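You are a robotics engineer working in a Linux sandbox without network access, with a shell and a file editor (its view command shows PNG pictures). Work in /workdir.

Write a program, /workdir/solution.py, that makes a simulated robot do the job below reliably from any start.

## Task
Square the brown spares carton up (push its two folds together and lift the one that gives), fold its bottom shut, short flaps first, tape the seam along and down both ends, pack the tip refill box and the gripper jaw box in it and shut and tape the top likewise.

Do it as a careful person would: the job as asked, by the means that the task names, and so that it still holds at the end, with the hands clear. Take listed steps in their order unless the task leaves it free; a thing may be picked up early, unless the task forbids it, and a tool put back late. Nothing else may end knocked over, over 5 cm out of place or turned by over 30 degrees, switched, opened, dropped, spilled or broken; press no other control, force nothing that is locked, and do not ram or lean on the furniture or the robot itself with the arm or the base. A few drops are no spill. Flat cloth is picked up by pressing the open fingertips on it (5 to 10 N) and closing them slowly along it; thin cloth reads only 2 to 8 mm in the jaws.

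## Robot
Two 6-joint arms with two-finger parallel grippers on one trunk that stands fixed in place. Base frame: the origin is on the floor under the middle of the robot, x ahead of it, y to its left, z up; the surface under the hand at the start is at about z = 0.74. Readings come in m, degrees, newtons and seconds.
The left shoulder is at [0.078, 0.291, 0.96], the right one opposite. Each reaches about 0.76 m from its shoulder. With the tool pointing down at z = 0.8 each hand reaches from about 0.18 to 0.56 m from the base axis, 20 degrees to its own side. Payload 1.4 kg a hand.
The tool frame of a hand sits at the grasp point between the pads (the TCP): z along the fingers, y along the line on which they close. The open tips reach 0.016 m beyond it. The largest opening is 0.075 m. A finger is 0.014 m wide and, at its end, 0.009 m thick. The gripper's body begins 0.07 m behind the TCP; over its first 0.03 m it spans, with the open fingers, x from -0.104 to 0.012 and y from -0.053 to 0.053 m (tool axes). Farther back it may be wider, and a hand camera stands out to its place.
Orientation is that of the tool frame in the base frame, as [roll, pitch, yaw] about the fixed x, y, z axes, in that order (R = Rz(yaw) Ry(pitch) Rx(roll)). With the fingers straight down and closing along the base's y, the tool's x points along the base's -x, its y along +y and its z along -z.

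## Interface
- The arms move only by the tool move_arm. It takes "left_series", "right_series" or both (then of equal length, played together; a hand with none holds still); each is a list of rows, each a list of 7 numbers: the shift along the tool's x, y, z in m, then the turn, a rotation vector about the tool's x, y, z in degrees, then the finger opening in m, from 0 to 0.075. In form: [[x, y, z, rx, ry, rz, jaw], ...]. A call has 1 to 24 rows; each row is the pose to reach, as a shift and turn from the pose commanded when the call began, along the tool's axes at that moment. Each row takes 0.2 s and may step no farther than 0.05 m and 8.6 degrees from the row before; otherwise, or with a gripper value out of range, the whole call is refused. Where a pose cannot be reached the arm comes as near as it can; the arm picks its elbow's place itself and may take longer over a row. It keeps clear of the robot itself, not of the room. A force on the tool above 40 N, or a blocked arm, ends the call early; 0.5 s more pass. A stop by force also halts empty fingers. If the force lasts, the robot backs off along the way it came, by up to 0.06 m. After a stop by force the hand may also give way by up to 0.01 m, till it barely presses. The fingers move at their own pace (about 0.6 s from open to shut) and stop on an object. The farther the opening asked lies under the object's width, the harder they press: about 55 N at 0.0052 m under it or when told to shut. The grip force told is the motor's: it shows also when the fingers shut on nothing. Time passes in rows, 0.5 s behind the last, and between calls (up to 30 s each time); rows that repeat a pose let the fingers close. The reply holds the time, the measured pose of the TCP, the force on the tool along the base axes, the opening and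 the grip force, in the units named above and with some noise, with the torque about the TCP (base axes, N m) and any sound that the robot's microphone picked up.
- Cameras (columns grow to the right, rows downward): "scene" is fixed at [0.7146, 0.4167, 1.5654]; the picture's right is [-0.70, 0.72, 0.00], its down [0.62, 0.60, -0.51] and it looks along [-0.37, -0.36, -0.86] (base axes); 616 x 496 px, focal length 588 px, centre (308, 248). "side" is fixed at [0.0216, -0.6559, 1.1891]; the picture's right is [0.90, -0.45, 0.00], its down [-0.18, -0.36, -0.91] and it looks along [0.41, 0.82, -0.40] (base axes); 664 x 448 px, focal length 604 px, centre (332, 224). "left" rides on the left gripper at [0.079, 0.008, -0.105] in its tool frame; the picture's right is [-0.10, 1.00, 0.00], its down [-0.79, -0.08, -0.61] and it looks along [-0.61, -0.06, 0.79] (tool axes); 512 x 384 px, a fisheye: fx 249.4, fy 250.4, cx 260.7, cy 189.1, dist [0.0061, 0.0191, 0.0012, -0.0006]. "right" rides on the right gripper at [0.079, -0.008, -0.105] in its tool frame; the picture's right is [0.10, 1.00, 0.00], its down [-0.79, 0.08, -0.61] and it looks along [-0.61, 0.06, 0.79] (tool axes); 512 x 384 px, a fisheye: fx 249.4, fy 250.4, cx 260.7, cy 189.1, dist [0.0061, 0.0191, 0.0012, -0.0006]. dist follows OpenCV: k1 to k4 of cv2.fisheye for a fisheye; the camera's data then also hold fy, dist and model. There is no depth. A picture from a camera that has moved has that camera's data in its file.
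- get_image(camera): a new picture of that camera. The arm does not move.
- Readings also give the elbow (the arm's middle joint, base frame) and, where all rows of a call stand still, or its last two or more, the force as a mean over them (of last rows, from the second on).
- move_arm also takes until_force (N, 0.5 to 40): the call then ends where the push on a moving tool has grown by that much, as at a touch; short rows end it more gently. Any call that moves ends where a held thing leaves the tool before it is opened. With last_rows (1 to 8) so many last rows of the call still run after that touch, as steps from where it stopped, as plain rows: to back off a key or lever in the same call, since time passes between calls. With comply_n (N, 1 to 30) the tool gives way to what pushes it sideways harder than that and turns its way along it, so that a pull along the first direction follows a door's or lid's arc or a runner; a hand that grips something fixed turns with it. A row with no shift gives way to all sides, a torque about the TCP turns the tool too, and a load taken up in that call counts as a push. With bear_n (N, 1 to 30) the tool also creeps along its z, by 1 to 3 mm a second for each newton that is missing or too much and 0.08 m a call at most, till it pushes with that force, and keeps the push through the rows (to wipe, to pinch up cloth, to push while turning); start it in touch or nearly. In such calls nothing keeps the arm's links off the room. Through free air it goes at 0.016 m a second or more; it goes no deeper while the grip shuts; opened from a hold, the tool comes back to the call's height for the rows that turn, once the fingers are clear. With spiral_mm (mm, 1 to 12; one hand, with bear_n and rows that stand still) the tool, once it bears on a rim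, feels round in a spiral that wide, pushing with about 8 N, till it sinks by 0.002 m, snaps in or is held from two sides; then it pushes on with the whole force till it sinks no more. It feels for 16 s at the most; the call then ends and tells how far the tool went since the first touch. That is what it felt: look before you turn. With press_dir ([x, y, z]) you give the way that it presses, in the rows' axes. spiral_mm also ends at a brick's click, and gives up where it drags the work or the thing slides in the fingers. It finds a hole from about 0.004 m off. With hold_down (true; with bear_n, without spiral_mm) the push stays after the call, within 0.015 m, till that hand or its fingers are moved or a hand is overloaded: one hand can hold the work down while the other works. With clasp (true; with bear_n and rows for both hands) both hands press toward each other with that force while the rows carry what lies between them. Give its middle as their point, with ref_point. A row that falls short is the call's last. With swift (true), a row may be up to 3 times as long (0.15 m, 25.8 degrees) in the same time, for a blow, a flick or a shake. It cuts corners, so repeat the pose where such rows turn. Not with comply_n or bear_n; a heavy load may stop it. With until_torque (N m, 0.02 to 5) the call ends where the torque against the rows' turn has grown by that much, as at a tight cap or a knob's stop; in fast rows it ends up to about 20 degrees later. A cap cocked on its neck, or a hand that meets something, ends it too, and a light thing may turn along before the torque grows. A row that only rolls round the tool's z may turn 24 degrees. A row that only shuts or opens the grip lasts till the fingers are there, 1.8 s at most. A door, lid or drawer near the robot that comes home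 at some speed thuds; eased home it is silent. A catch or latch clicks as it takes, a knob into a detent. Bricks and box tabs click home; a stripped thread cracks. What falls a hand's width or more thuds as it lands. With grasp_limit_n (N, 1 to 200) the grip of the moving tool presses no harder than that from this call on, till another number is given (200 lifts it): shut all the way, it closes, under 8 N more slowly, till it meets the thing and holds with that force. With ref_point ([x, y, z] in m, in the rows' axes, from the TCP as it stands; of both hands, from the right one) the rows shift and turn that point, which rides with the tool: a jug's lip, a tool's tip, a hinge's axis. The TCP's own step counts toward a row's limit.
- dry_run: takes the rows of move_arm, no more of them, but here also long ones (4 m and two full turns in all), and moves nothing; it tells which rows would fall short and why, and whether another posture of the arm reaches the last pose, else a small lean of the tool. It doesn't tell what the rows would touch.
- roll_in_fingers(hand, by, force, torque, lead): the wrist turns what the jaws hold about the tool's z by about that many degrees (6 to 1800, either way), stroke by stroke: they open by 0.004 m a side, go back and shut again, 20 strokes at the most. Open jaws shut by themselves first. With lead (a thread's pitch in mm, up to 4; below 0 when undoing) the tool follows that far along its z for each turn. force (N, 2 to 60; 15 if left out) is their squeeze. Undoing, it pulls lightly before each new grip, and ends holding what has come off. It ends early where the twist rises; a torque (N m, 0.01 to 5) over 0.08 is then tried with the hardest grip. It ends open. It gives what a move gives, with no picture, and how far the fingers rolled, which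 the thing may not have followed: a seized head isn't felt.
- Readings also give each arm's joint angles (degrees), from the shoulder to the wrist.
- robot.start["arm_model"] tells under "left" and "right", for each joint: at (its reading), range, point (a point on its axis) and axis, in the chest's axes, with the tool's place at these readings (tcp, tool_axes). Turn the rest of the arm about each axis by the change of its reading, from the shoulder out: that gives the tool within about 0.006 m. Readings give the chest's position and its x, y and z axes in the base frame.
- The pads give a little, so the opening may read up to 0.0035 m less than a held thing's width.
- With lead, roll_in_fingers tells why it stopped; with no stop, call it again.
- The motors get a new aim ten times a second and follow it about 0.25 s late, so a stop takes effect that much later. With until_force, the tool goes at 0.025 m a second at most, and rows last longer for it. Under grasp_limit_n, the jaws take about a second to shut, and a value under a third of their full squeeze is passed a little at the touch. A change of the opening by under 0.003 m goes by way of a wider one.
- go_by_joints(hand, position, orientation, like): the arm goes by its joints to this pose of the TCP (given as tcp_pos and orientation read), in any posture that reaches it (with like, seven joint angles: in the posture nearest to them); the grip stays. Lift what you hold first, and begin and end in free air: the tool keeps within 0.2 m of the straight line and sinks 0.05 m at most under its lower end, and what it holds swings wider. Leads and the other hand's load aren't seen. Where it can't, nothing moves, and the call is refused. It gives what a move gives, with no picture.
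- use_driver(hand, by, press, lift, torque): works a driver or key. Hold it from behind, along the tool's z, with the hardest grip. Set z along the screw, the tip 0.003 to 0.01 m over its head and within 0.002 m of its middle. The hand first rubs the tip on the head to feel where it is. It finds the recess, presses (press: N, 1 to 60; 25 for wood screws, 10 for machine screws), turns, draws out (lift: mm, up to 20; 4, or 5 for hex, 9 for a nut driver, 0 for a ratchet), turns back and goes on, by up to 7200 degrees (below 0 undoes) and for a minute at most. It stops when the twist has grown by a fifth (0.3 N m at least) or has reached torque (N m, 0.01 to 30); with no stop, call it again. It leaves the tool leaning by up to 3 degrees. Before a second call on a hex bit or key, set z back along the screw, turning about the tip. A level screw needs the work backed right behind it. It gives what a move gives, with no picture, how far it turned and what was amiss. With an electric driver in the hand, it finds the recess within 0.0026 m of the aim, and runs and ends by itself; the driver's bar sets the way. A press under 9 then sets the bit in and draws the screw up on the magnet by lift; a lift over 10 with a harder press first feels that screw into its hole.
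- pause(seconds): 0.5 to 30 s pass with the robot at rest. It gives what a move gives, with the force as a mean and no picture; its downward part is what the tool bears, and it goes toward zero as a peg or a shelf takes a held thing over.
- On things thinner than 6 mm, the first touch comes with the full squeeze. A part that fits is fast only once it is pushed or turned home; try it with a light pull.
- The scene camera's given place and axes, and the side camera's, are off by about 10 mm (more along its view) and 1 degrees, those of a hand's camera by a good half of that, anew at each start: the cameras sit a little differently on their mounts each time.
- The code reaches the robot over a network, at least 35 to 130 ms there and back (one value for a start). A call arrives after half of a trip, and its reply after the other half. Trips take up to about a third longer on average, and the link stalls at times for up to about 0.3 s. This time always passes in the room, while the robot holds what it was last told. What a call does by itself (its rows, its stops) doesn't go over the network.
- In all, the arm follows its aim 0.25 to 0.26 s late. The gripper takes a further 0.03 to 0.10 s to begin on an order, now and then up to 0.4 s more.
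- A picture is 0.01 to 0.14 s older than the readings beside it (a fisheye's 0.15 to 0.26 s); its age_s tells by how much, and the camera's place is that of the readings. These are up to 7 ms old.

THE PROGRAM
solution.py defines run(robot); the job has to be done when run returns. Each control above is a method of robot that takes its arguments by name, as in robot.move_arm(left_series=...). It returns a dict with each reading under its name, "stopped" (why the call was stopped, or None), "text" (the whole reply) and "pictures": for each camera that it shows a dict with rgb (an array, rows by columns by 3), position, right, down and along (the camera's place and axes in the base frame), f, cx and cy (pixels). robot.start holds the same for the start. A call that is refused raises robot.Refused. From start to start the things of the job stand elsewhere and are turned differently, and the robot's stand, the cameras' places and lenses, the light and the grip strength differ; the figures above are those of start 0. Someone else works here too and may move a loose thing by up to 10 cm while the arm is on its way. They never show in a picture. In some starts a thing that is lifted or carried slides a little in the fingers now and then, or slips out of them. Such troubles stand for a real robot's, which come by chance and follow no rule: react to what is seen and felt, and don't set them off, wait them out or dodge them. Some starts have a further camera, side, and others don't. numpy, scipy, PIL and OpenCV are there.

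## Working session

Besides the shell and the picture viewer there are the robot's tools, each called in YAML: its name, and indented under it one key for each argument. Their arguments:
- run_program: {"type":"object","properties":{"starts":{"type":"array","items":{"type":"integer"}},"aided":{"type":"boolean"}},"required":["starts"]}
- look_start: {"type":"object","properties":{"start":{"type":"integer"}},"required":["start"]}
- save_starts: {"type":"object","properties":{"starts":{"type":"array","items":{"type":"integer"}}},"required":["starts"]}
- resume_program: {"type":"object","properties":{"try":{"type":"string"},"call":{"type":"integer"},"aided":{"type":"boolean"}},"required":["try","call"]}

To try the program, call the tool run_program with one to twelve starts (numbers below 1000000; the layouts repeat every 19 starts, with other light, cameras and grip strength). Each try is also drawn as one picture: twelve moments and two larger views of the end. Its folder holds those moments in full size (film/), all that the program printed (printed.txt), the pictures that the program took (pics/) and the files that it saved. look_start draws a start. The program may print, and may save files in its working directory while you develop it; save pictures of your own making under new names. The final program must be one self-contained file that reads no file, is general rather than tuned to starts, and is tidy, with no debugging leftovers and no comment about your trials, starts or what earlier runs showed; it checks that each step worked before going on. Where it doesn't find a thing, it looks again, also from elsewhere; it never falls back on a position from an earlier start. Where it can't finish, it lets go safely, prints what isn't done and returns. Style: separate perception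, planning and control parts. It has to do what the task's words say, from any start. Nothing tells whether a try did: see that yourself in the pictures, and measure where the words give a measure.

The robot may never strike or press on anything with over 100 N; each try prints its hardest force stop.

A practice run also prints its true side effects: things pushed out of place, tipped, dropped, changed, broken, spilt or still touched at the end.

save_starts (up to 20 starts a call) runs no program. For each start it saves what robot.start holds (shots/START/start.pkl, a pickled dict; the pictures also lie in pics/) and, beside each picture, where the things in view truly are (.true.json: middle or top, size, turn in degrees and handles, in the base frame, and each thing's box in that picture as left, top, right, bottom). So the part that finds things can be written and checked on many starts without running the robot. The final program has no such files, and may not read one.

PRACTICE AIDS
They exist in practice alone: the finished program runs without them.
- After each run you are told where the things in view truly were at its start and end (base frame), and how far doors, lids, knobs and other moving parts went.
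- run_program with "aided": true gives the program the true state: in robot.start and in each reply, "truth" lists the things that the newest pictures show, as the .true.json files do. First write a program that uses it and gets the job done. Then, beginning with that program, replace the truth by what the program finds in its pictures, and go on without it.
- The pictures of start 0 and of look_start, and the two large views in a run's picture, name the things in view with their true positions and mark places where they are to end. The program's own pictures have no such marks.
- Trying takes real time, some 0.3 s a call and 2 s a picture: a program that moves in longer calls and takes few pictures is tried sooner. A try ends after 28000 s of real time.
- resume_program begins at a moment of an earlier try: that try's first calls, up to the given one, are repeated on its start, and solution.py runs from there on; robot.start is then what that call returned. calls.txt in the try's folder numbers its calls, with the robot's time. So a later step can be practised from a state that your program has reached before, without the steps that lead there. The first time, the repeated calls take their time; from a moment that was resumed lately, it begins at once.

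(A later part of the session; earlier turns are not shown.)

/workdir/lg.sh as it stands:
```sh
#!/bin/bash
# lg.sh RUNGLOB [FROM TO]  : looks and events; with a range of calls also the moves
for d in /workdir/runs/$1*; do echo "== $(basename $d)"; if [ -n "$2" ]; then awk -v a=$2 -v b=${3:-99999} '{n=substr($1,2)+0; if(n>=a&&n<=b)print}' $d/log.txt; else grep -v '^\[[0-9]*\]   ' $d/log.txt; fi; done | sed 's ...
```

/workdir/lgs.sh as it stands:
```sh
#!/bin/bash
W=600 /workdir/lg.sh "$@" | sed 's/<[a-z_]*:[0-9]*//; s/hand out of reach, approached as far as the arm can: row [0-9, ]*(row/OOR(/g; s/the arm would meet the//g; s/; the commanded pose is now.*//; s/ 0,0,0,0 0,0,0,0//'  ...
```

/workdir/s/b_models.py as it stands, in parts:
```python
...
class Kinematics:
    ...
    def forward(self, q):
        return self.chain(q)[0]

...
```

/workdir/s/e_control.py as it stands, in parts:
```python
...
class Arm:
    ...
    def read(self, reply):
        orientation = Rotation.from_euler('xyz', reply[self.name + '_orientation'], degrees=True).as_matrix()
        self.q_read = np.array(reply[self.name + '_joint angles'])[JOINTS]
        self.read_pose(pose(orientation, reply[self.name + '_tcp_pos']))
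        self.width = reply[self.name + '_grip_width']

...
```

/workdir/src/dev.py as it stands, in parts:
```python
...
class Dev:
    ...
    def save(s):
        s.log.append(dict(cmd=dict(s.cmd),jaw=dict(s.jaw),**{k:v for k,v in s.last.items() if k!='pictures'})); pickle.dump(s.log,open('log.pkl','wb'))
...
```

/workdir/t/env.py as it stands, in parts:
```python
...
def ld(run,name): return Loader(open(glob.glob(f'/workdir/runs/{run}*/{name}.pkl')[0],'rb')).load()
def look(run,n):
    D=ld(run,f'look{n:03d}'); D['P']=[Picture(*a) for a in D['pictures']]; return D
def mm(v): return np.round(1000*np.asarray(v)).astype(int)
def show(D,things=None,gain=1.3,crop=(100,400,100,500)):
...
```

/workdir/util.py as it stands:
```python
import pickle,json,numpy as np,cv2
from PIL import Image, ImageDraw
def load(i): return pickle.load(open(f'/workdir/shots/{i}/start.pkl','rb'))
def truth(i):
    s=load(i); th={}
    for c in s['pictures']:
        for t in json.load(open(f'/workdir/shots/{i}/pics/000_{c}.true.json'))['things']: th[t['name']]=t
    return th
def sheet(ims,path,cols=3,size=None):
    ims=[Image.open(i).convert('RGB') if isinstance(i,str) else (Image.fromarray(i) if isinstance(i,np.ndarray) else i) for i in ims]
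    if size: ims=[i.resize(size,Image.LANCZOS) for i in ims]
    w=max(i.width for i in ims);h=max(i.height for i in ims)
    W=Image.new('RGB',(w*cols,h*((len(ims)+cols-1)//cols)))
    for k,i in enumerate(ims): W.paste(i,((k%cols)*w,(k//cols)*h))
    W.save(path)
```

```bash
cd /workdir; C=220 ./lgs.sh 065_start7 78 110; ls runs | tail -12
```

```text
== 065_start7
[78] L4 find:69 leaflet seen 486/523 s1.7 6s [667 178 741] y-81 err [0 3 0] 0.4
[78] L5 find:69 tape gun seen 353/429 s1.8 10s [240 -429 769] y-0 err [4 -6 0] 0.7
[78] L6 find:69 tip refill box seen 223/235 s2.4 6s [387 369 761] y81 err [-2 1 0] 1.1
[78] L7 find:69 gripper jaw box seen 173/239 s2.1 5s [442 -192 758] y-70 err [0 -3 0] 0.4
[78] STEP square the carton up 138s cpu 66
[79] go:142 l e[2 1 0] w75 F[-1 1 -1] 
[81] go:142 r e[-4 1 0] w75 F[-2 0 0] 
[84] L8 confirm:82 gripper jaw box lost 0s [442 -192 758] y-70 err [82 -4 0] 0.4
[84] INTERRUPTED confirm:88 the gripper jaw box has moved
[86] back_off:224 l e[-5 -1 2] w75 F[0 0 -1] r e[-4 1 0] w75 F[-1 0 1] 
[87] view:58 l e[0 -3 1] w75 F[-2 1 -1] 
[89] INTERRUPTED view:58 a pose was out of reach
[89] view:58 r e[0 0 -1] w75 F[1 0 0] 
[91] back_off:224 l e[-2 -6 1] w75 F[-3 2 -2] r e[0 1 -1] w75 F[0 0 0] 
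[93] INTERRUPTED view:58 a pose was out of reach
[93] view:58 r e[0 0 0] w75 F[1 1 0] 
[95] back_off:224 l e[-1 -7 2] w75 F[-2 1 -1] r e[0 0 0] w75 F[0 0 0] 
[97] INTERRUPTED view:58 a pose was out of reach
[97] view:58 r e[0 0 0] w75 F[1 0 1] 
[99] back_off:224 l e[-1 -7 2] w75 F[-2 2 -2] r e[0 0 0] w75 F[0 -1 -1] 
[101] INTERRUPTED view:58 a pose was out of reach
[101] view:58 r e[0 0 0] w75 F[0 1 0] 
[103] back_off:224 l e[-1 -7 2] w75 F[-2 2 0] r e[0 0 0] w75 F[0 0 0] 
[105] view:58 r e[-5 1 -1] w75 F[1 1 1] 
[108] L9 find:69 gripper jaw box seen 97/124 s2.5 5s [364 -191 758] y-70 err [3 -3 0] 0.4
[109] go:142 l e[-4 3 2] w75 F[1 0 1] 
064_start3
064_start5
064_start6
064_start8
065_start0
065_start1
065_start10
065_start11
065_start12
065_start4
065_start7
065_start9
```

```bash
cd /workdir; sed -n 86,90p runs/065_start7/calls.txt | cut -c1-400; grep -n "^\[89\]\|^\[88\]" runs/065_start7/log.txt | cut -c1-700; grep "^\[726\]" runs/065_start9/log.txt | cut -c1-500;  C=200 ./lgs.sh 065_start11 645 672; C=200 ./lgs.sh 065_start9 528 560; ls runs/065_start7 | grep -v "^look\|^state"
```

```text
86 182.6 s move_arm
87 185.8 s move_arm
88 186.9 s move_arm
89 187.7 s go_by_joints
90 189.3 s pause
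46:[89] INTERRUPTED view:58<find:68 a pose was out of reach
47:[89]   view:58<find:68 r e[ 0  0 -1] w75 F[1 0 0] 
[726] INTERRUPTED go:142<tape:571 stopped in row 7 (right hand): the held thing left the tool; the commanded pose is now the measured one
[726]   go:142<tape:571 r e[0 0 0] w0 F[ 1 -1  0] 
== 065_start11
[645] push_aside:708 l e[-3 1 -1] w0 F[0 1 0] 
[646] push_aside:709 l e[1 -1 -2] w0 F[1 -2 0] 
[647] push_aside:709 l e[-1 1 -4] w0 F[0 -2 -1] 
[648] push_aside:709 l e[-5 3 -2] w0 F[0 1 0] 
[649] push_aside:710 l e[2 0 2] w0 F[2 -1 0] | [356 -6 793] y-93 r0 p0 w93 1,-23,0,-22
[650] push_aside:711 l e[-1 0 -1] w0 F[0 1 -1] 
[651] view:58 l e[1 -1 2] w0 F[0 0 1] 
[652] view:58 r e[1 0 3] w0 F[0 1 2] 
[655] L61 find:69 carton seen 305/354 s2.1 1s [355 -5 795] y-93 up1.0 w93 2,-22,2,-23 90,97,90,99 err [-1 1 1] 0.4 truew93 1,-23,0,-22 90,90,90,90
[655] STEP pack the gripper jaw box 1233s cpu 256
[656] go:142 l e[-3 1 5] w0 F[1 -2 0] 
[657] go:142 r e[-8 0 4] w75 F[-3 0 0] | [356 -6 793] y-93 r-0 p0 w93 1,-23,0,-22
[660] L62 confirm:82 gripper jaw box seen 46/46 s3.3 0s [606 -379 758] y176 err [0 -7 0] 0.5
[661] pick:151 r e[12 -3 19] w75 F[0 0 3] 
[661] INTERRUPTED pick:153 the fingers met the gripper jaw box
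[663] back_off:224 l e[-5 2 3] w0 F[1 -1 0] r e[15 -4 18] w75 F[-1 0 6] 
[664] back_off:227 r e[-4 -1 -6] w75 F[2 0 -1] 
[665] view:58 l e[-2 -1 -1] w0 F[-3 2 -1] | [356 -6 793] y-93 r0 p-0 w93 1,-23,0,-22
[666] view:58 r e[-3 -2 -3] w75 F[3 0 0] 
[669] L63 find:69 gripper jaw box seen 119/138 s2.9 6s [661 -418 758] y174 err [2 0 0] 0.2
[670] go:142 l e[-3 0 2] w0 F[1 0 1] | [356 -6 793] y-93 r0 p0 w93 1,-23,0,-22
[671] go:142 r e[-2 -1 -1] w75 F[-4 1 0] | [356 -6 793] y-93 r0 p-0 w93 1,-23,0,-22
== 065_start9
[528] L50 confirm:82 tip refill box seen 90/90 s2.3 0s [430 357 761] y173 err [0 3 0] 0.8
[529] pick:151 l e[-2 1 0] w74 F[0 0 1] 
[530] pick:154 l e[1 1 -1] w74 F[0 0 0] 
[531] pick:155 l e[1 0 -1] w51 F[0 -1 4] 
[532] pick:160 l e[2 -1 0] w53 F[0 0 0] 
[533] INTERRUPTED go:142 stopped in row 1 (left hand): the held thing left the tool
[533] go:142 l e[0 0 0] w12 F[0 0 0] 
[535] back_off:224 l e[0 0 0] w0 F[0 1 0] r e[0 0 0] w0 F[1 0 1] 
[536] view:58 l e[-3 0 0] w0 F[1 0 1] 
[537] view:58 r e[0 1 -2] w0 F[-1 0 -2] 
[540] L51 find:69 tip refill box seen 107/107 s2.7 1s [449 354 761] y175 err [2 3 0] 0.0
[541] go:142 l e[6 1 -1] w75 F[-2 0 0] 
[545] L52 confirm:82 tip refill box seen 83/83 s2.4 0s [446 355 761] y174 err [0 3 0] 0.5
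[546] pick:151 l e[-1 -1 -1] w75 F[1 0 0] 
[547] pick:155 l e[1 0 -1] w51 F[1 0 3] 
[548] pick:160 l e[0 -1 -2] w51 F[1 0 -2] 
[549] go:142 l e[-6 1 -5] w51 F[2 -2 -1] 
[550] L53 measure_grasp:166 grasp 30/30 [5.3 0.3 1.5 -0.4 0.6 -1. ]
[553] L54 confirm:82 carton seen 184/209 s2.4 1s [358 2 795] y-89 up1.0 w93 2,-22,1,-23 90,97,90,99 err [0 1 2] 0.4 truew93 1,-20,0,-22 90,92,90,91
[554] pack:687 l e[3 -1 1] w51 F[-2 3 -2] 
[555] pack:688 l e[1 1 1] w51 F[-2 3 -2] 
[556] pack:689 l e[0 -2 0] w51 F[-1 -1 0] 
[557] release:173 l e[1 -4 -2] w51 F[0 1 0] 
[558] release:174 l e[1 -4 -2] w58 F[1 0 2] 
[559] pack:692 l e[-2 1 -3] w58 F[-1 0 -1] 
[560] inside True (array([-22, -16, 20]), 0)
calib.pkl
calls.txt
film
film.png
log.txt
moves.pkl
pics
printed.txt
solution.py
```

```bash
cd /workdir; sed -n 1,95p s/b_models.py; cat t/env.py; cat t/mock.py
```

```text
# ======================================================================================================
# Models
# ======================================================================================================

TABLE = 0.74
HANDS = ('left', 'right')
SIDE = {'left': 1, 'right': -1}
OTHER = {'left': 'right', 'right': 'left'}
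JOINTS = [0, 1, 3, 4, 5, 6]                 # the third of the seven readings is no joint
JAW_OPEN = 0.075
FINGER_END = 0.016                          # how far the fingers reach beyond the TCP
FINGER_THICK = 0.009
UPPER_ARM = 6                               # how many spheres stand for the upper arm

PALM_SPHERES = np.array(
    [(x, y, -0.07, 0.011) for x in np.linspace(-0.085, 0.002, 5) for y in np.linspace(-0.043, 0.043, 5)]
    + [(-0.044, 0, z, 0.031) for z in (-0.105, -0.13, -0.155, -0.18)]
    + [(-0.083, 0, -0.09, 0.016), (0.05, 0, -0.115, 0.008), (0.03, 0, -0.117, 0.008), (0.01, 0, -0.12, 0.008),
       (0.083, 0, -0.11, 0.021)])
FINGER_SPHERES = np.array([(x, 0, z, 0.005) for x, z in (
    (0.002, 0.011), (-0.002, 0.011), (0.003, -0.005), (0.004, -0.02), (0.005, -0.035), (0.006, -0.05),
    (-0.013, -0.002), (-0.027, -0.016), (-0.043, -0.03), (-0.062, -0.043), (-0.085, -0.053),
    (-0.02, -0.035), (-0.04, -0.05))])


def placed_spheres(T, spheres):
    return np.c_[apply(T, spheres[:, :3]), spheres[:, 3]]


class Kinematics:
    """One arm's chain of six joints, in the base frame."""

    def __init__(self, model, chest):
        self.at = np.array(model['at'])[JOINTS]
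        self.low, self.high = np.array(model['range'])[JOINTS].T
        self.points = np.array(model['point'])[JOINTS] + chest
        self.axes = unit(np.array(model['axis'])[JOINTS])
        self.skews = np.array([skew(axis) for axis in self.axes])
        tool_axes = np.array(model['tool_axes'])
        self.tool = pose(axes(tool_axes[2], tool_axes[0]), np.array(model['tcp']) + chest)

    def chain(self, q):
        """The tool's pose, and a point on the axis of each joint with that axis."""
        turn = (q - self.at)[:, None, None]
        turns = np.eye(3) + sin(turn) * self.skews + (1 - cos(turn)) * self.skews @ self.skews
        R, p, points, directions = np.eye(3), NONE, [], []
        for point, axis, r in zip(self.points, self.axes, turns):
            points.append(R @ point + p)
            directions.append(R @ axis)
            R = R @ r
            p = points[-1] - R @ point
        return pose(R, p) @ self.tool, np.array(points), np.array(directions)

    def forward(self, q):
        return self.chain(q)[0]

    def jacobian(self, q):
        T, points, directions = self.chain(q)
        return T, np.vstack([np.cross(directions, T[:3, 3] - points).T, directions.T])

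    def inverse(self, goal, q, steps=60):
        """The joint angles near q that come nearest to a pose, and by how much they miss it."""
        q = np.array(q, float)
        for _ in range(steps):
            T, J = self.jacobian(q)
            error = np.r_[goal[:3, 3] - T[:3, 3], 0.2 * rotvec(goal[:3, :3] @ T[:3, :3].T)]
            if length(error) < 1e-4:
                break
            J[3:] *= 0.2
            step = np.degrees(np.linalg.solve(J.T @ J + 1e-4 * np.eye(6), J.T @ error))
            q, before = np.clip(q + step * min(1, 20 / abs(step).max()), self.low, self.high), q
            if abs(q - before).max() < 1e-3:
                break
        return q, length(error)

    def ease(self, q, miss=0.0):
        """How many degrees a posture is from the joints' limits and from a stretched elbow."""
        return min((q - self.low).min(), (self.high - q).min(), q[2] - 20) - 1000 * miss

    def solve(self, goal, q):
        """As inverse, but from other postures too where the one near q falls short."""
        tries = []
        for seed in [q] + [[20, 10, 110, 30, 90, roll] for roll in (0, 80, -80)]:
            tries.append(self.inverse(goal, seed, 30))
            if tries[-1][1] < 1e-3:
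                break
        return min(tries, key=lambda tried: tried[1])

    def spheres(self, q, jaw):
        """Spheres that fill the fingers, the palm, the wrist, the forearm and, last, the upper arm."""
        T, P, A = self.chain(q)
        out = np.array([0, jaw / 2 + 0.005, 0, 0])
        hand = np.vstack([FINGER_SPHERES + out, FINGER_SPHERES - out, PALM_SPHERES])
import re,sys,glob,pickle,time,json,os; sys.path.insert(0,'/workdir')
for f in sorted(glob.glob('/workdir/s/[a-z]_*.py')): exec(compile(open(f).read(),f,'exec'))
from util import load,truth,sheet
from PIL import Image
np.set_printoptions(precision=1,suppress=True,linewidth=190)
S0=load(0); K={h:Kinematics(S0['arm_model'][h],np.array(S0['chest position'])) for h in HANDS}
def robot_spheres(r): return np.vstack([K[h].spheres(np.array(r[h+'_joint angles'])[JOINTS],r[h+'_grip_width']) for h in HANDS])
def overlay(p,rgb,things,scale=1,all=False):
    im=cv2.resize(rgb,None,fx=scale,fy=scale,interpolation=cv2.INTER_CUBIC)
    for t in things:
        n,o,c=outline(p,t,[x for x in things if x is not t]); M=marks_of(t)
        if all:
            for q in p.project(M): cv2.circle(im,tuple(np.round((q+.5)*scale-.5).astype(int)),0,(0,255,255),-1)
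        if len(n)<1: continue
        m,_=find_edges(p,M[n],o,c,3)
        for q,k in zip(p.project(M[n]),m): cv2.circle(im,tuple(np.round((q+.5)*scale-.5).astype(int)),1,(0,255,0) if abs(k)<1.5 else (255,0,0),-1)
    return im
def true_things(t):
    out={}
    if 'brown spares carton' in t:
        c=t['brown spares carton']; yaw=c['yaw']; yaw=wrapped(yaw+90,180)-90
        if 'brown spares carton right wall' in t: d=np.subtract(t['brown spares carton right wall']['centre'],c['centre']); yaw=np.degrees(np.arctan2(d[1],d[0]))
        out['carton']=Carton().at(level(c['centre'],yaw)@pose(p=[0.07,0,0])@LYING)
    for n,s,c in(('tip refill box',(0.135,0.052,0.042),'yellow'),('gripper jaw box',(0.125,0.05,0.036),'blue')):
        if n in t: out[n]=Box(n,s,c).at(level(t[n]['centre'],t[n]['yaw']))
    if 'blue tape gun' in t: g=t['blue tape gun']; out['tape gun']=tape_gun().at(level(g['centre'],g['yaw']+82)@pose(p=[-0.031,-0.147,0]))
    if 'leaflet' in t: out['leaflet']=leaflet().at(level(t['leaflet']['centre'],t['leaflet']['yaw']))
    return out

G1=np.ones(3,np.float32)
def err(a,b): d=a.T[:3,3]-b.T[:3,3]; return f"{1000*d[0]:.0f},{1000*d[1]:.0f},{wrapped(yaw_of(a.T)-yaw_of(b.T),a.period):.0f}"
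class Loader(pickle.Unpickler):
    def persistent_load(s,n): return globals().get(n)
def ld(run,name): return Loader(open(glob.glob(f'/workdir/runs/{run}*/{name}.pkl')[0],'rb')).load()
def look(run,n):
    D=ld(run,f'look{n:03d}'); D['P']=[Picture(*a) for a in D['pictures']]; return D
def mm(v): return np.round(1000*np.asarray(v)).astype(int)
def show(D,things=None,gain=1.3,crop=(100,400,100,500)):
    things=things or [D['thing']]; r=fit(D['P'],things[:1],[things[0].freedoms()],D['others']); ims=[]
    for p,T in zip(D['P'],r.cameras):
        p=copy.copy(p); p.T=T; im=overlay(p,np.clip(p.rgb*gain,0,255).astype(np.uint8),list(r.things)+things[1:]+list(D['others']))
        if im.shape[0]>400: a,b,c,d=crop; im=cv2.resize(im[a:b,c:d],(512,384))
        ims.append(im)
    while len(ims)%3 and len(ims)>3: ims.append(ims[0]*0)
    Image.fromarray(np.vstack([np.hstack(ims[i:i+3]) for i in range(0,len(ims),3)])).save('/workdir/tmp/a.png'); return r
exec(open('/workdir/t/env.py').read())
FOUND=pickle.load(open('/workdir/tmp/found.pkl','rb'))
LOW=[]; EX=np.r_[np.zeros(26),np.full(25,0.003),np.zeros(4),0,0,0,0,-0.005,0.012,0.02,0,0.03,0.03,0.02,np.full(7,0.035),0.045,np.full(5,0.03)]
class Mock:
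    class Refused(Exception): pass
    def __init__(s,i):
        s.start=load(i); s.cur=dict(s.start); s.n=0; s.job=None; s.notes={}; s.pics=0
        s.cmd={h:pose(Rotation.from_euler('xyz',s.start[h+'_orientation'],degrees=True).as_matrix(),s.start[h+'_tcp_pos']) for h in K}
    def note(s,kind,val):
        f=sys._getframe(1); names=[]
        while f:
            if f.f_code.co_filename.endswith('f_job.py') and f.f_code.co_name not in('attempt','run','<lambda>'): names.append(f'{f.f_code.co_name}:{f.f_lineno}')
            f=f.f_back
        k=('<'.join(names[:2]),kind); s.notes[k]=min(s.notes.get(k,9e9),val)
    def move_arm(s,**kw):
        s.cur=dict(s.cur,pictures={},stopped=None,text=''); s.n+=1
        track={h:[(np.array(s.cur[h+'_joint angles'])[JOINTS],s.cur[h+'_grip_width'])] for h in K}
        for h in K:
            rows=kw.get(h+'_series')
            if not rows: continue
            q=track[h][0][0]; P=np.eye(4)
            for r in rows:
                D=twist(np.array(r[:6])); d,a=apart(P,D); P=D
                assert d<=0.05 and a<=8.6
                q,e=K[h].inverse(s.cmd[h]@D,q); track[h].append((q,r[6]))
                if e>2e-3: s.note(h+' unreachable',-1000*e)
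            s.cmd[h]=T=s.cmd[h]@D; w=r[6]; arm=s.job.arms[h]
            if w==0 and 'grasp_limit_n' in kw: w=min((t for t in s.job.others() if t.grip),key=lambda t:length(t.corners().mean(0)-T[:3,3])).grip.width
            elif arm.load: w=arm.load.grip.width
            s.cur.update({h+'_tcp_pos':list(T[:3,3]),h+'_orientation':list(Rotation.from_matrix(T[:3,:3]).as_euler('xyz',degrees=True)),h+'_joint angles':list(np.insert(q,2,0)),h+'_grip_width':w})
            e=K[h].inverse(arm.aim,arm.q_aim)[1]
            if e>2e-3: s.note(h+' aim unreachable',-1000*e)
        held=[a.load.name for a in s.job.arms.values() if a.load]; caller=sys._getframe(3).f_code.co_name
        spaces={t.name:Space(t.solids()) for t in s.job.things.values() if t.name not in held and t.name not in s.job.packed and not(t.grip and t.T[2,3]>0.7 and length((t.T-s.job.carton.T)[:2,3])<0.06) and (t.name!='carton' and t.name not in s.job.doubts or caller=='travel')}
        for i in range(1,max(map(len,track.values()))):
            S={}
            for h in K:
                q,w=track[h][min(i,len(track[h])-1)]; arm=s.job.arms[h]; S[h]=K[h].spheres(q,w)
                if arm.load: S[h]=np.vstack([placed_spheres(K[h].forward(q)@inv(arm.load.grasp),arm.load.grip.spheres),S[h]])
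                if len(track[h])>1:
                    for n,sp in spaces.items():
                        g=sp.gaps(S[h][:-UPPER_ARM])
                        if g[:-5].min()<0.008: s.note(h+' near '+n,1000*g[:-5].min())
                    g=Space([]).gaps(S[h][:-UPPER_ARM])[:4].min()
                    if g<0.015: s.note(h+' near stand',1000*g)
            if caller!='travel' and not s.job.unseen and sys._getframe(3).f_code.co_name not in('pick','put','release','pack','drag') and sys._getframe(4).f_code.co_name not in('pick','put','release','pack','drag') and not held:
                for h in K: LOW.append((sys._getframe(3).f_code.co_name,S[h][S[h][:,2]-S[h][:,3]<0.812]))
            g=gap_between(*[V[-79:]+np.c_[np.zeros((79,3)),EX] for V in S.values()])+0.035
            if g<0.012: s.note("arms",1000*g)
        s.cur['t']+=0.5+0.2*(max(map(len,track.values()))-1); return s.cur
    def pause(s,seconds): s.cur['t']+=seconds; return s.cur
class Cams:
    def __init__(s,r): s.r=r; s.mounts={'left':0,'right':0,'scene':camera_pose(r.start['pictures']['scene'])}
    def take(s,n): s.r.pics+=1
def layout(i):
    T=true_things(truth(i))
    for n,t in(('carton',Carton()),('leaflet',leaflet()),('tape gun',tape_gun()),(REFILLS,Box(REFILLS,(0.135,0.052,0.042),'yellow')),(JAWS,Box(JAWS,(0.125,0.05,0.036),'blue'))):
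        if n not in T:
            if FOUND[i,n][0,3]<2: T[n]=t.at(FOUND[i,n])
            else: print('no',n)
    return T
def seen_grasp(p,m,t,g): return g
def taped_shares(*a): return np.ones(3)
def shows_inside(*a): return True
def locate(pictures,guesses,*a): return guesses[0],'seen'
_route=route
def route(*a,**k):
    r=_route(*a,**k)
    if r[0]>0.005: M.note('route lack '+a[0].name,-1000*r[0])
    return r
class MockJob(Job):
    def __init__(s,robot):
        _Job.__init__(s,robot); robot.job=s; s.cameras=Cams(robot)
    def calibrate(s):
        s.things[CARTON]=carton=TT[CARTON]; s.find(CARTON); space=s.space()
        for hand,arm in s.arms.items():
            s.rig.travel(space,**{OTHER[hand]:at_rest(OTHER[hand])}); P=calibration_poses(arm,s.arms[OTHER[hand]],carton.T[:3,3],space)
            if len(P)<9: M.note('few views',len(P))
            for T in P: s.rig.travel(space,**{hand:T})
    def survey(s):
        for x,y in((0.4,0.42),(0.6,0.18)):
            if len(s.view({hand:(x,y*SIDE[hand],TABLE) for hand in HANDS}))<3: M.note('no survey view',x)
        s.things.update(TT); s.unseen=[]
    def shift(s,name,*a):
        b=s.things[name]; _Job.shift(s,name,*a); print(' shift',name,err(s.things[name],b),end=';')
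    def push_folds(s):
        s.things[CARTON]=s.carton.laid(s.carton.footing(),11); _Job.push_folds(s)
    def attempt(s,step): return step()
_Job=Job; Job=MockJob
for i in map(int,sys.argv[1].split(',')):
    M=Mock(i); TT=layout(i); t0=time.time(); print('==',i,end=' ')
    try: run(M)
    finally:
        print(f'   calls {M.n} pics {M.pics} t {M.cur["t"]:.0f} cpu {time.time()-t0:.0f} gun {err(M.job.things[GUN],TT[GUN])} place {M.job.carton.T[:2,3].round(3).tolist()}')
        for (w,k),v in M.notes.items(): print('  ',w,k,round(v))
pickle.dump(LOW,open('/workdir/tmp/low.pkl','wb'))
```

```bash
cd /workdir; export OMP_NUM_THREADS=1; cat > /tmp/a.py <<'E'
exec(open('t/env.py').read())
M=ld('065_start7','moves')
for m in M:
    if 78<m['n']<110: print(m['n'],m['h'],m['w'],m['q'],m['aim'],m['rows'], mm(K[m['h']].forward(m['q'])[:3,3]))
print(K['right'].low,K['right'].high)
E
python3 /tmp/a.py; grep -l "out of reach" runs/06[45]*/log.txt; grep -h "out of reach" runs/06[45]*/log.txt | cut -c1-250 | head -30; cat runs/065_start7/printed.txt | head
```

```text
79 left go:142<pick:148 [  2.9  -7.3 103.4  82.2  80.2 -86.6] [  3.   -6.7 102.9  83.3  80.  -86.9] 10 [ 302  303 1010]
81 right go:142<pick:148 [ 22.3  33.8  94.6  52.7  89.5 -88.5] [ 22.2  33.7  94.7  51.6  90.  -88.2] 31 [ 438 -191  834]
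86 left back_off:224 [  2.8  -7.3 103.   84.   79.4 -86.3] [  3.   -6.7 102.9  83.3  80.  -86.9] 1 [ 295  301 1012]
86 right back_off:224 [ 22.3  33.7  94.6  52.6  89.4 -88.9] [ 22.2  33.7  94.7  51.6  90.  -88.2] 1 [ 438 -191  834]
87 left view:58<find:68 [ 41.4  33.1  59.   66.8  75.8 -32.2] [ 41.3  32.3  60.4  66.1  76.4 -31.1] 10 [395 -20 995]
89 right view:58<find:68 [ 21.8  33.8  94.7  53.2  88.8 -86. ] [ 21.8  33.6  94.7  53.2  88.8 -86.2] 27 [ 433 -194  833]
91 left back_off:224 [ 41.7  33.2  58.9  66.6  75.7 -30.4] [ 41.3  32.3  60.4  66.1  76.4 -31.1] 1 [393 -23 995]
91 right back_off:224 [ 21.9  33.8  94.6  53.2  88.8 -85.9] [ 21.8  33.6  94.7  53.2  88.8 -86.2] 1 [ 433 -194  833]
93 right view:58<find:68 [ 21.9  33.7  95.2  53.1  88.8 -84.1] [ 21.8  33.6  95.1  53.2  88.7 -84.4] 26 [ 430 -195  832]
95 left back_off:224 [ 41.7  33.2  58.8  66.6  75.7 -30.4] [ 41.3  32.3  60.4  66.1  76.4 -31.1] 1 [394 -23 995]
95 right back_off:224 [ 21.9  33.7  95.2  53.1  88.8 -84.1] [ 21.8  33.6  95.1  53.2  88.7 -84.4] 1 [ 430 -195  832]
97 right view:58<find:68 [ 21.8  33.7  95.2  53.2  88.3 -81.8] [ 21.7  33.6  95.2  53.2  88.3 -82. ] 26 [ 427 -195  832]
99 left back_off:224 [ 41.7  33.2  58.6  66.6  75.8 -30.4] [ 41.3  32.3  60.4  66.1  76.4 -31.1] 1 [394 -23 995]
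99 right back_off:224 [ 21.8  33.7  95.2  53.2  88.3 -81.8] [ 21.7  33.6  95.2  53.2  88.3 -82. ] 1 [ 427 -195  832]
101 right view:58<find:68 [ 21.6  33.5  95.6  53.2  87.9 -79.4] [ 21.6  33.4  95.6  53.2  87.9 -79.4] 26 [ 423 -196  831]
103 left back_off:224 [ 41.7  33.2  58.6  66.6  75.7 -30.3] [ 41.3  32.3  60.4  66.1  76.4 -31.1] 1 [394 -24 995]
103 right back_off:224 [ 21.6  33.5  95.6  53.2  87.9 -79.4] [ 21.6  33.4  95.6  53.2  87.9 -79.4] 1 [ 423 -196  831]
105 right view:58<find:68 [  3.7 -29.4 126.3  57.4  77.2  47. ] [  3.8 -28.8 126.   56.4  77.7  46.8] 25 [ 268 -218 1001]
109 left go:142<pick:148 [  3.   -7.2 102.9  84.   80.9 -86. ] [  3.   -6.7 102.9  83.2  80.  -86.9] 10 [ 296  305 1012]
[-148.  -88.    2.  -88.    2. -118.] [173. 118. 175.  88. 178. 118.]
runs/065_start7/log.txt
[89] INTERRUPTED view:58<find:68 a pose was out of reach
[93] INTERRUPTED view:58<find:68 a pose was out of reach
[97] INTERRUPTED view:58<find:68 a pose was out of reach
[101] INTERRUPTED view:58<find:68 a pose was out of reach
[84] INTERRUPTED confirm:88<pick:149 the gripper jaw box has moved
[89] INTERRUPTED view:58<find:68 a pose was out of reach
[93] INTERRUPTED view:58<find:68 a pose was out of reach
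[97] INTERRUPTED view:58<find:68 a pose was out of reach
[101] INTERRUPTED view:58<find:68 a pose was out of reach
[253] INTERRUPTED fold_short_flaps:515<fold_flaps:486 a short flap sprang back
[399] tape [100. 100. 100.]
[706] INTERRUPTED go:142<put:180 stopped in row 24 (right hand): the held thing left the tool; the commanded pose is now the measured one
[790] tape [ nan  93. 100.]
Gave up: the carton is nowhere to be seen. Not done: fold the top shut and tape it; take the hands away.
```

```bash
cd /workdir; C=200 ./lgs.sh 065_start7 | grep -n "carton\|INTERR" | sed -n 8,60p
```

```text
16:[93] INTERRUPTED view:58 a pose was out of reach
17:[97] INTERRUPTED view:58 a pose was out of reach
18:[101] INTERRUPTED view:58 a pose was out of reach
24:[160] L14 confirm:82 carton seen 226/233 s1.8 1s [384 81 746] y-96 up0.0 w2 err [-3 -1 0] 0.1
25:[169] L15 find:69 carton seen 389/390 s1.9 1s [367 -2 746] y-95 up0.0 w2 err [3 -1 0] 0.5
26:[178] L16 confirm:82 carton seen 260/274 s1.9 1s [362 -2 746] y-95 up0.0 w2 err [-2 -2 0] 0.4
27:[206] L17 find:69 carton seen 333/335 s2.0 5s [372 83 814] y-96 up0.0 w89 err [0 0 0] 0.4 truew89 0,-0,0,0 0,-0,0,0
29:[217] L18 confirm:82 carton seen 175/182 s2.3 1s [372 82 814] y-96 up0.0 w89 err [0 -1 0] 0.3 truew89 0,-0,0,0 0,-0,0,0
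30:[234] L19 find:69 carton seen 398/423 s2.0 3s [358 -4 862] y-92 up1.0 w90 -1,-2,1,2 0,0,0,0 err [1 -4 1] 0.1 truew89 0,-0,0,0 1,-0,0,0
32:[243] L20 confirm:82 carton seen 183/219 s2.0 1s [359 -2 862] y-92 up1.0 w89 1,-3,2,4 0,0,0,0 err [2 -2 1] 0.1 truew89 0,-0,0,0 1,-0,0,0
33:[253] L21 find:69 carton seen 310/408 s1.9 38s [361 -5 862] y-92 up1.0 w89 -0,55,1,90 0,0,0,0 err [2 -2 1] 0.5 truew89 0,95,0,95 -1,-0,1,0
34:[253] INTERRUPTED fold_short_flaps:515 a short flap sprang back
35:[263] L22 confirm:82 carton seen 195/244 s1.8 1s [362 -3 862] y-92 up1.0 w88 -0,64,-0,90 0,0,0,0 err [3 -1 1] 0.4 truew89 0,95,0,95 -1,-0,1,0
36:[272] L23 find:69 carton seen 257/342 s1.9 5s [362 -4 862] y-92 up1.0 w89 -0,97,1,99 0,0,0,0 err [1 -2 1] 0.6 truew89 0,97,0,97 -1,-0,1,0
37:[280] L24 confirm:82 carton seen 202/234 s2.3 1s [363 -3 862] y-92 up1.0 w89 -1,97,1,99 0,0,0,0 err [3 -1 1] 0.3 truew89 0,97,0,97 -1,-0,1,0
38:[296] L25 find:69 carton seen 354/369 s2.0 2s [425 -40 862] y-35 up1.0 w87 -0,97,-1,99 0,0,0,0 err [4 1 1] 0.6 truew87 0,97,-1,97 0,-0,-0,0
39:[305] L26 confirm:82 carton seen 200/239 s2.0 1s [423 -41 862] y-35 up1.0 w88 -1,97,0,99 0,0,0,0 err [2 0 1] 0.4 truew87 0,97,-1,97 0,-0,-0,0
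40:[320] L27 find:69 carton seen 346/382 s2.0 2s [430 -35 862] y-33 up1.0 w87 52,97,3,99 0,0,0,0 err [4 2 1] 0.4 truew87 52,97,2,97 1,-0,2,0
41:[327] L28 confirm:82 carton seen 233/261 s1.8 1s [428 -39 862] y-33 up1.0 w86 52,97,3,99 0,0,0,0 err [2 -2 1] 1.1 truew87 52,97,2,97 1,-0,2,0
42:[336] L29 find:69 carton seen 318/352 s2.1 2s [434 -32 862] y-33 up1.0 w87 51,97,51,99 0,0,0,0 err [3 0 1] 0.6 truew87 52,97,51,97 1,-0,2,0
45:[357] L32 confirm:82 carton seen 110/117 s2.4 1s [433 -33 862] y-34 up1.0 w87 49,97,48,99 0,0,0,0 err [3 -1 1] 0.4 truew87 52,97,51,97 1,-0,2,0
46:[361] L33 confirm:82 carton seen 100/111 s2.4 1s [428 -29 862] y-34 up1.0 w89 90,97,90,99 0,0,0,0 err [-1 1 1] 0.9 truew87 90,97,90,97 1,-0,2,0
48:[399] L35 find:69 carton seen 213/236 s2.1 3s [431 -32 862] y-33 up1.0 w86 90,97,90,99 0,0,0,0 err [3 -1 1] 1.1 truew87 90,96,90,97 2,-0,0,0
50:[399] STEP turn the carton over 743s cpu 193
51:[409] L36 confirm:82 carton seen 199/223 s1.9 1s [428 -31 862] y-33 up1.0 w88 90,97,90,99 0,0,0,0 err [0 -1 1] 0.8 truew87 90,96,90,97 2,-0,0,0
52:[420] L37 find:69 carton seen 305/327 s2.1 1s [422 -9 862] y-64 up1.0 w87 90,97,90,99 0,0,0,0 err [4 2 1] 0.8 truew87 90,96,90,97 2,-0,0,0
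53:[428] L38 confirm:82 carton seen 177/209 s2.0 1s [422 -11 862] y-63 up1.0 w87 90,97,90,99 0,0,0,0 err [3 0 1] 1.1 truew87 90,96,90,97 2,-0,0,0
54:[438] L39 find:69 carton seen 351/367 s2.0 2s [392 -2 862] y-90 up1.0 w87 90,97,90,99 0,0,0,0 err [3 -1 1] 0.1 truew87 90,96,90,97 1,-0,1,0
55:[446] L40 confirm:82 carton seen 206/246 s1.9 1s [390 -1 862] y-89 up1.0 w87 90,97,90,99 0,0,0,0 err [1 0 1] 0.1 truew87 90,96,90,97 1,-0,1,0
56:[461] L41 find:69 carton seen 290/306 s2.0 3s [403 2 814] y-90 up0.0 w87 90,97,90,99 0,0,0,0 err [1 0 0] 0.5 truew87 90,95,90,96 1,-0,1,0
57:[470] L42 confirm:82 carton seen 164/184 s2.0 1s [404 2 814] y-90 up0.0 w86 90,97,90,99 0,0,0,0 err [1 1 0] 0.1 truew87 90,95,90,96 1,-0,1,0
58:[486] L43 find:69 carton seen 314/343 s2.1 3s [363 1 795] y-91 up-1.0 w87 90,97,90,99 2,-1,0,2 err [1 -1 2] 0.1 true w87 90,95,90,95 1,-0,1,0
60:[494] L44 confirm:82 carton seen 250/276 s2.0 1s [362 2 795] y-91 up1.0 w93 1,1,2,1 90,97,90,99 err [-1 -1 2] 0.6 truew93 1,-0,1,0 90,95,90,95
61:[503] L45 find:69 carton seen 343/414 s2.0 2s [363 1 795] y-91 up1.0 w93 0,-24,2,-22 90,97,90,99 err [1 0 2] 0.4 truew93 1,-26,1,-22 90,94,90,94
64:[520] L48 confirm:82 carton seen 90/126 s2.9 1s [366 -2 795] y-91 up1.0 w93 -1,-29,2,-24 90,97,90,99 err [3 -3 2] 0.6 truew93 1,-26,1,-22 90,94,90,94
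66:[534] L49 find:69 carton seen 346/396 s2.0 2s [363 1 795] y-91 up1.0 w93 1,-25,1,-22 90,97,90,99 err [1 0 1] 0.3 truew93 1,-26,-1,-22 90,90,90,90
68:[543] L50 confirm:82 carton seen 142/163 s2.4 1s [364 -1 795] y-91 up1.0 w93 -0,-29,0,-20 90,97,90,99 err [2 -2 1] 0.2 truew93 1,-26,-1,-22 90,90,90,90
69:[551] L51 find:69 carton seen 344/421 s2.0 2s [363 0 795] y-91 up1.0 w93 0,-25,1,-22 90,97,90,99 err [1 0 1] 0.4 truew93 1,-26,-1,-22 90,90,90,90
73:[565] L54 confirm:82 carton seen 135/162 s2.3 1s [364 0 795] y-92 up1.0 w94 3,-4,1,-23 90,97,90,99 err [2 -1 1] 0.1 truew93 1,-26,-1,-22 90,90,90,90
75:[579] L55 find:69 carton seen 317/361 s2.0 2s [365 1 795] y-92 up1.0 w93 -0,9,1,-22 90,97,90,99 err [2 -1 1] 0.3 truew93 1,-26,-1,-22 90,90,90,90
77:[587] L56 confirm:82 carton seen 204/234 s1.9 1s [365 -1 795] y-92 up1.0 w92 -0,13,1,-25 90,97,90,99 err [1 -2 1] 0.6 truew93 1,-30,-1,-22 90,90,90,90
78:[597] L57 find:69 carton seen 267/327 s1.9 4s [360 -7 795] y-92 up1.0 w92 0,97,1,71 90,97,90,99 err [-1 -2 2] 0.5 truew93 1,-19,-1,80 90,90,90,90
79:[605] L58 confirm:82 carton seen 165/218 s2.2 1s [361 -5 795] y-92 up1.0 w93 1,97,-0,73 90,97,90,99 err [0 1 2] 0.2 truew93 1,-19,-1,80 90,90,90,90
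80:[621] L59 find:69 carton seen 205/251 s2.3 1s [424 -33 795] y-33 up1.0 w92 3,97,4,73 90,97,90,99 err [2 -2 2] 0.5 truew93 1,-19,1,80 90,90,90,90
81:[628] L60 confirm:82 carton seen 135/225 s4.4 1s [425 -34 795] y-34 up1.0 w91 1,97,5,72 90,97,90,99 err [3 -2 2] 0.3 truew93 1,-19,1,80 90,90,90,90
82:[642] L61 find:69 carton seen 185/238 s2.3 3s [431 -35 795] y-34 up1.0 w92 52,97,2,72 90,97,90,99 err [5 0 2] 0.5 truew93 51,-19,-1,85 90,90,90,90
83:[651] L62 confirm:82 carton seen 181/221 s1.9 1s [426 -37 795] y-34 up1.0 w92 53,97,1,72 90,97,90,99 err [1 -3 2] 0.6 truew93 51,-19,-1,85 90,90,90,90
84:[660] L63 find:69 carton seen 185/248 s2.4 18s [436 -32 795] y-35 up1.0 w91 55,97,61,83 90,97,90,99 err [5 -1 2] 0.5 truew92 51,-19,51,88 90,90,90,90
87:[680] L66 confirm:82 carton seen 56/81 s3.0 0s [429 -33 795] y-35 up1.0 w92 59,97,61,83 90,97,90,99 err [-2 -2 2] 0.4 truew92 51,-19,51,88 90,90,90,90
88:[684] L67 confirm:82 carton seen 62/67 s2.9 1s [426 -30 795] y-34 up1.0 w91 90,97,90,83 90,97,90,99 err [-4 0 2] 0.6 truew92 91,-19,90,95 90,90,90,90
89:[706] INTERRUPTED go:142 stopped in row 24 (right hand): the held thing left the tool
90:[715] L68 find:69 carton lost 10s [429 -33 795] y-35 up1.0 w92 90,97,90,83 90,97,90,99 err [102 -437 1] 61.0 truew93 5,-21,-45,79 90,90,90,90
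91:[721] L69 find:69 carton seen 128/213 s3.9 20s [324 413 795] y-95 up1.0 w92 90,97,90,83 90,97,90,99 err [-3 9 1] 1.3 truew93 5,-21,-45,79 90,90,90,99
```

```bash
cd /workdir; export OMP_NUM_THREADS=1; cat > /tmp/a.py <<'E'
exec(open('t/env.py').read())
ims=[]
for n in (21,55,57):
    D=look('065_start7',n); show(D,[D['thing']]); ims.append(np.array(Image.open('tmp/a.png')))
Image.fromarray(np.vstack(ims)).save('tmp/a.png')
E
python3 /tmp/a.py
```

```text
(no output)
```

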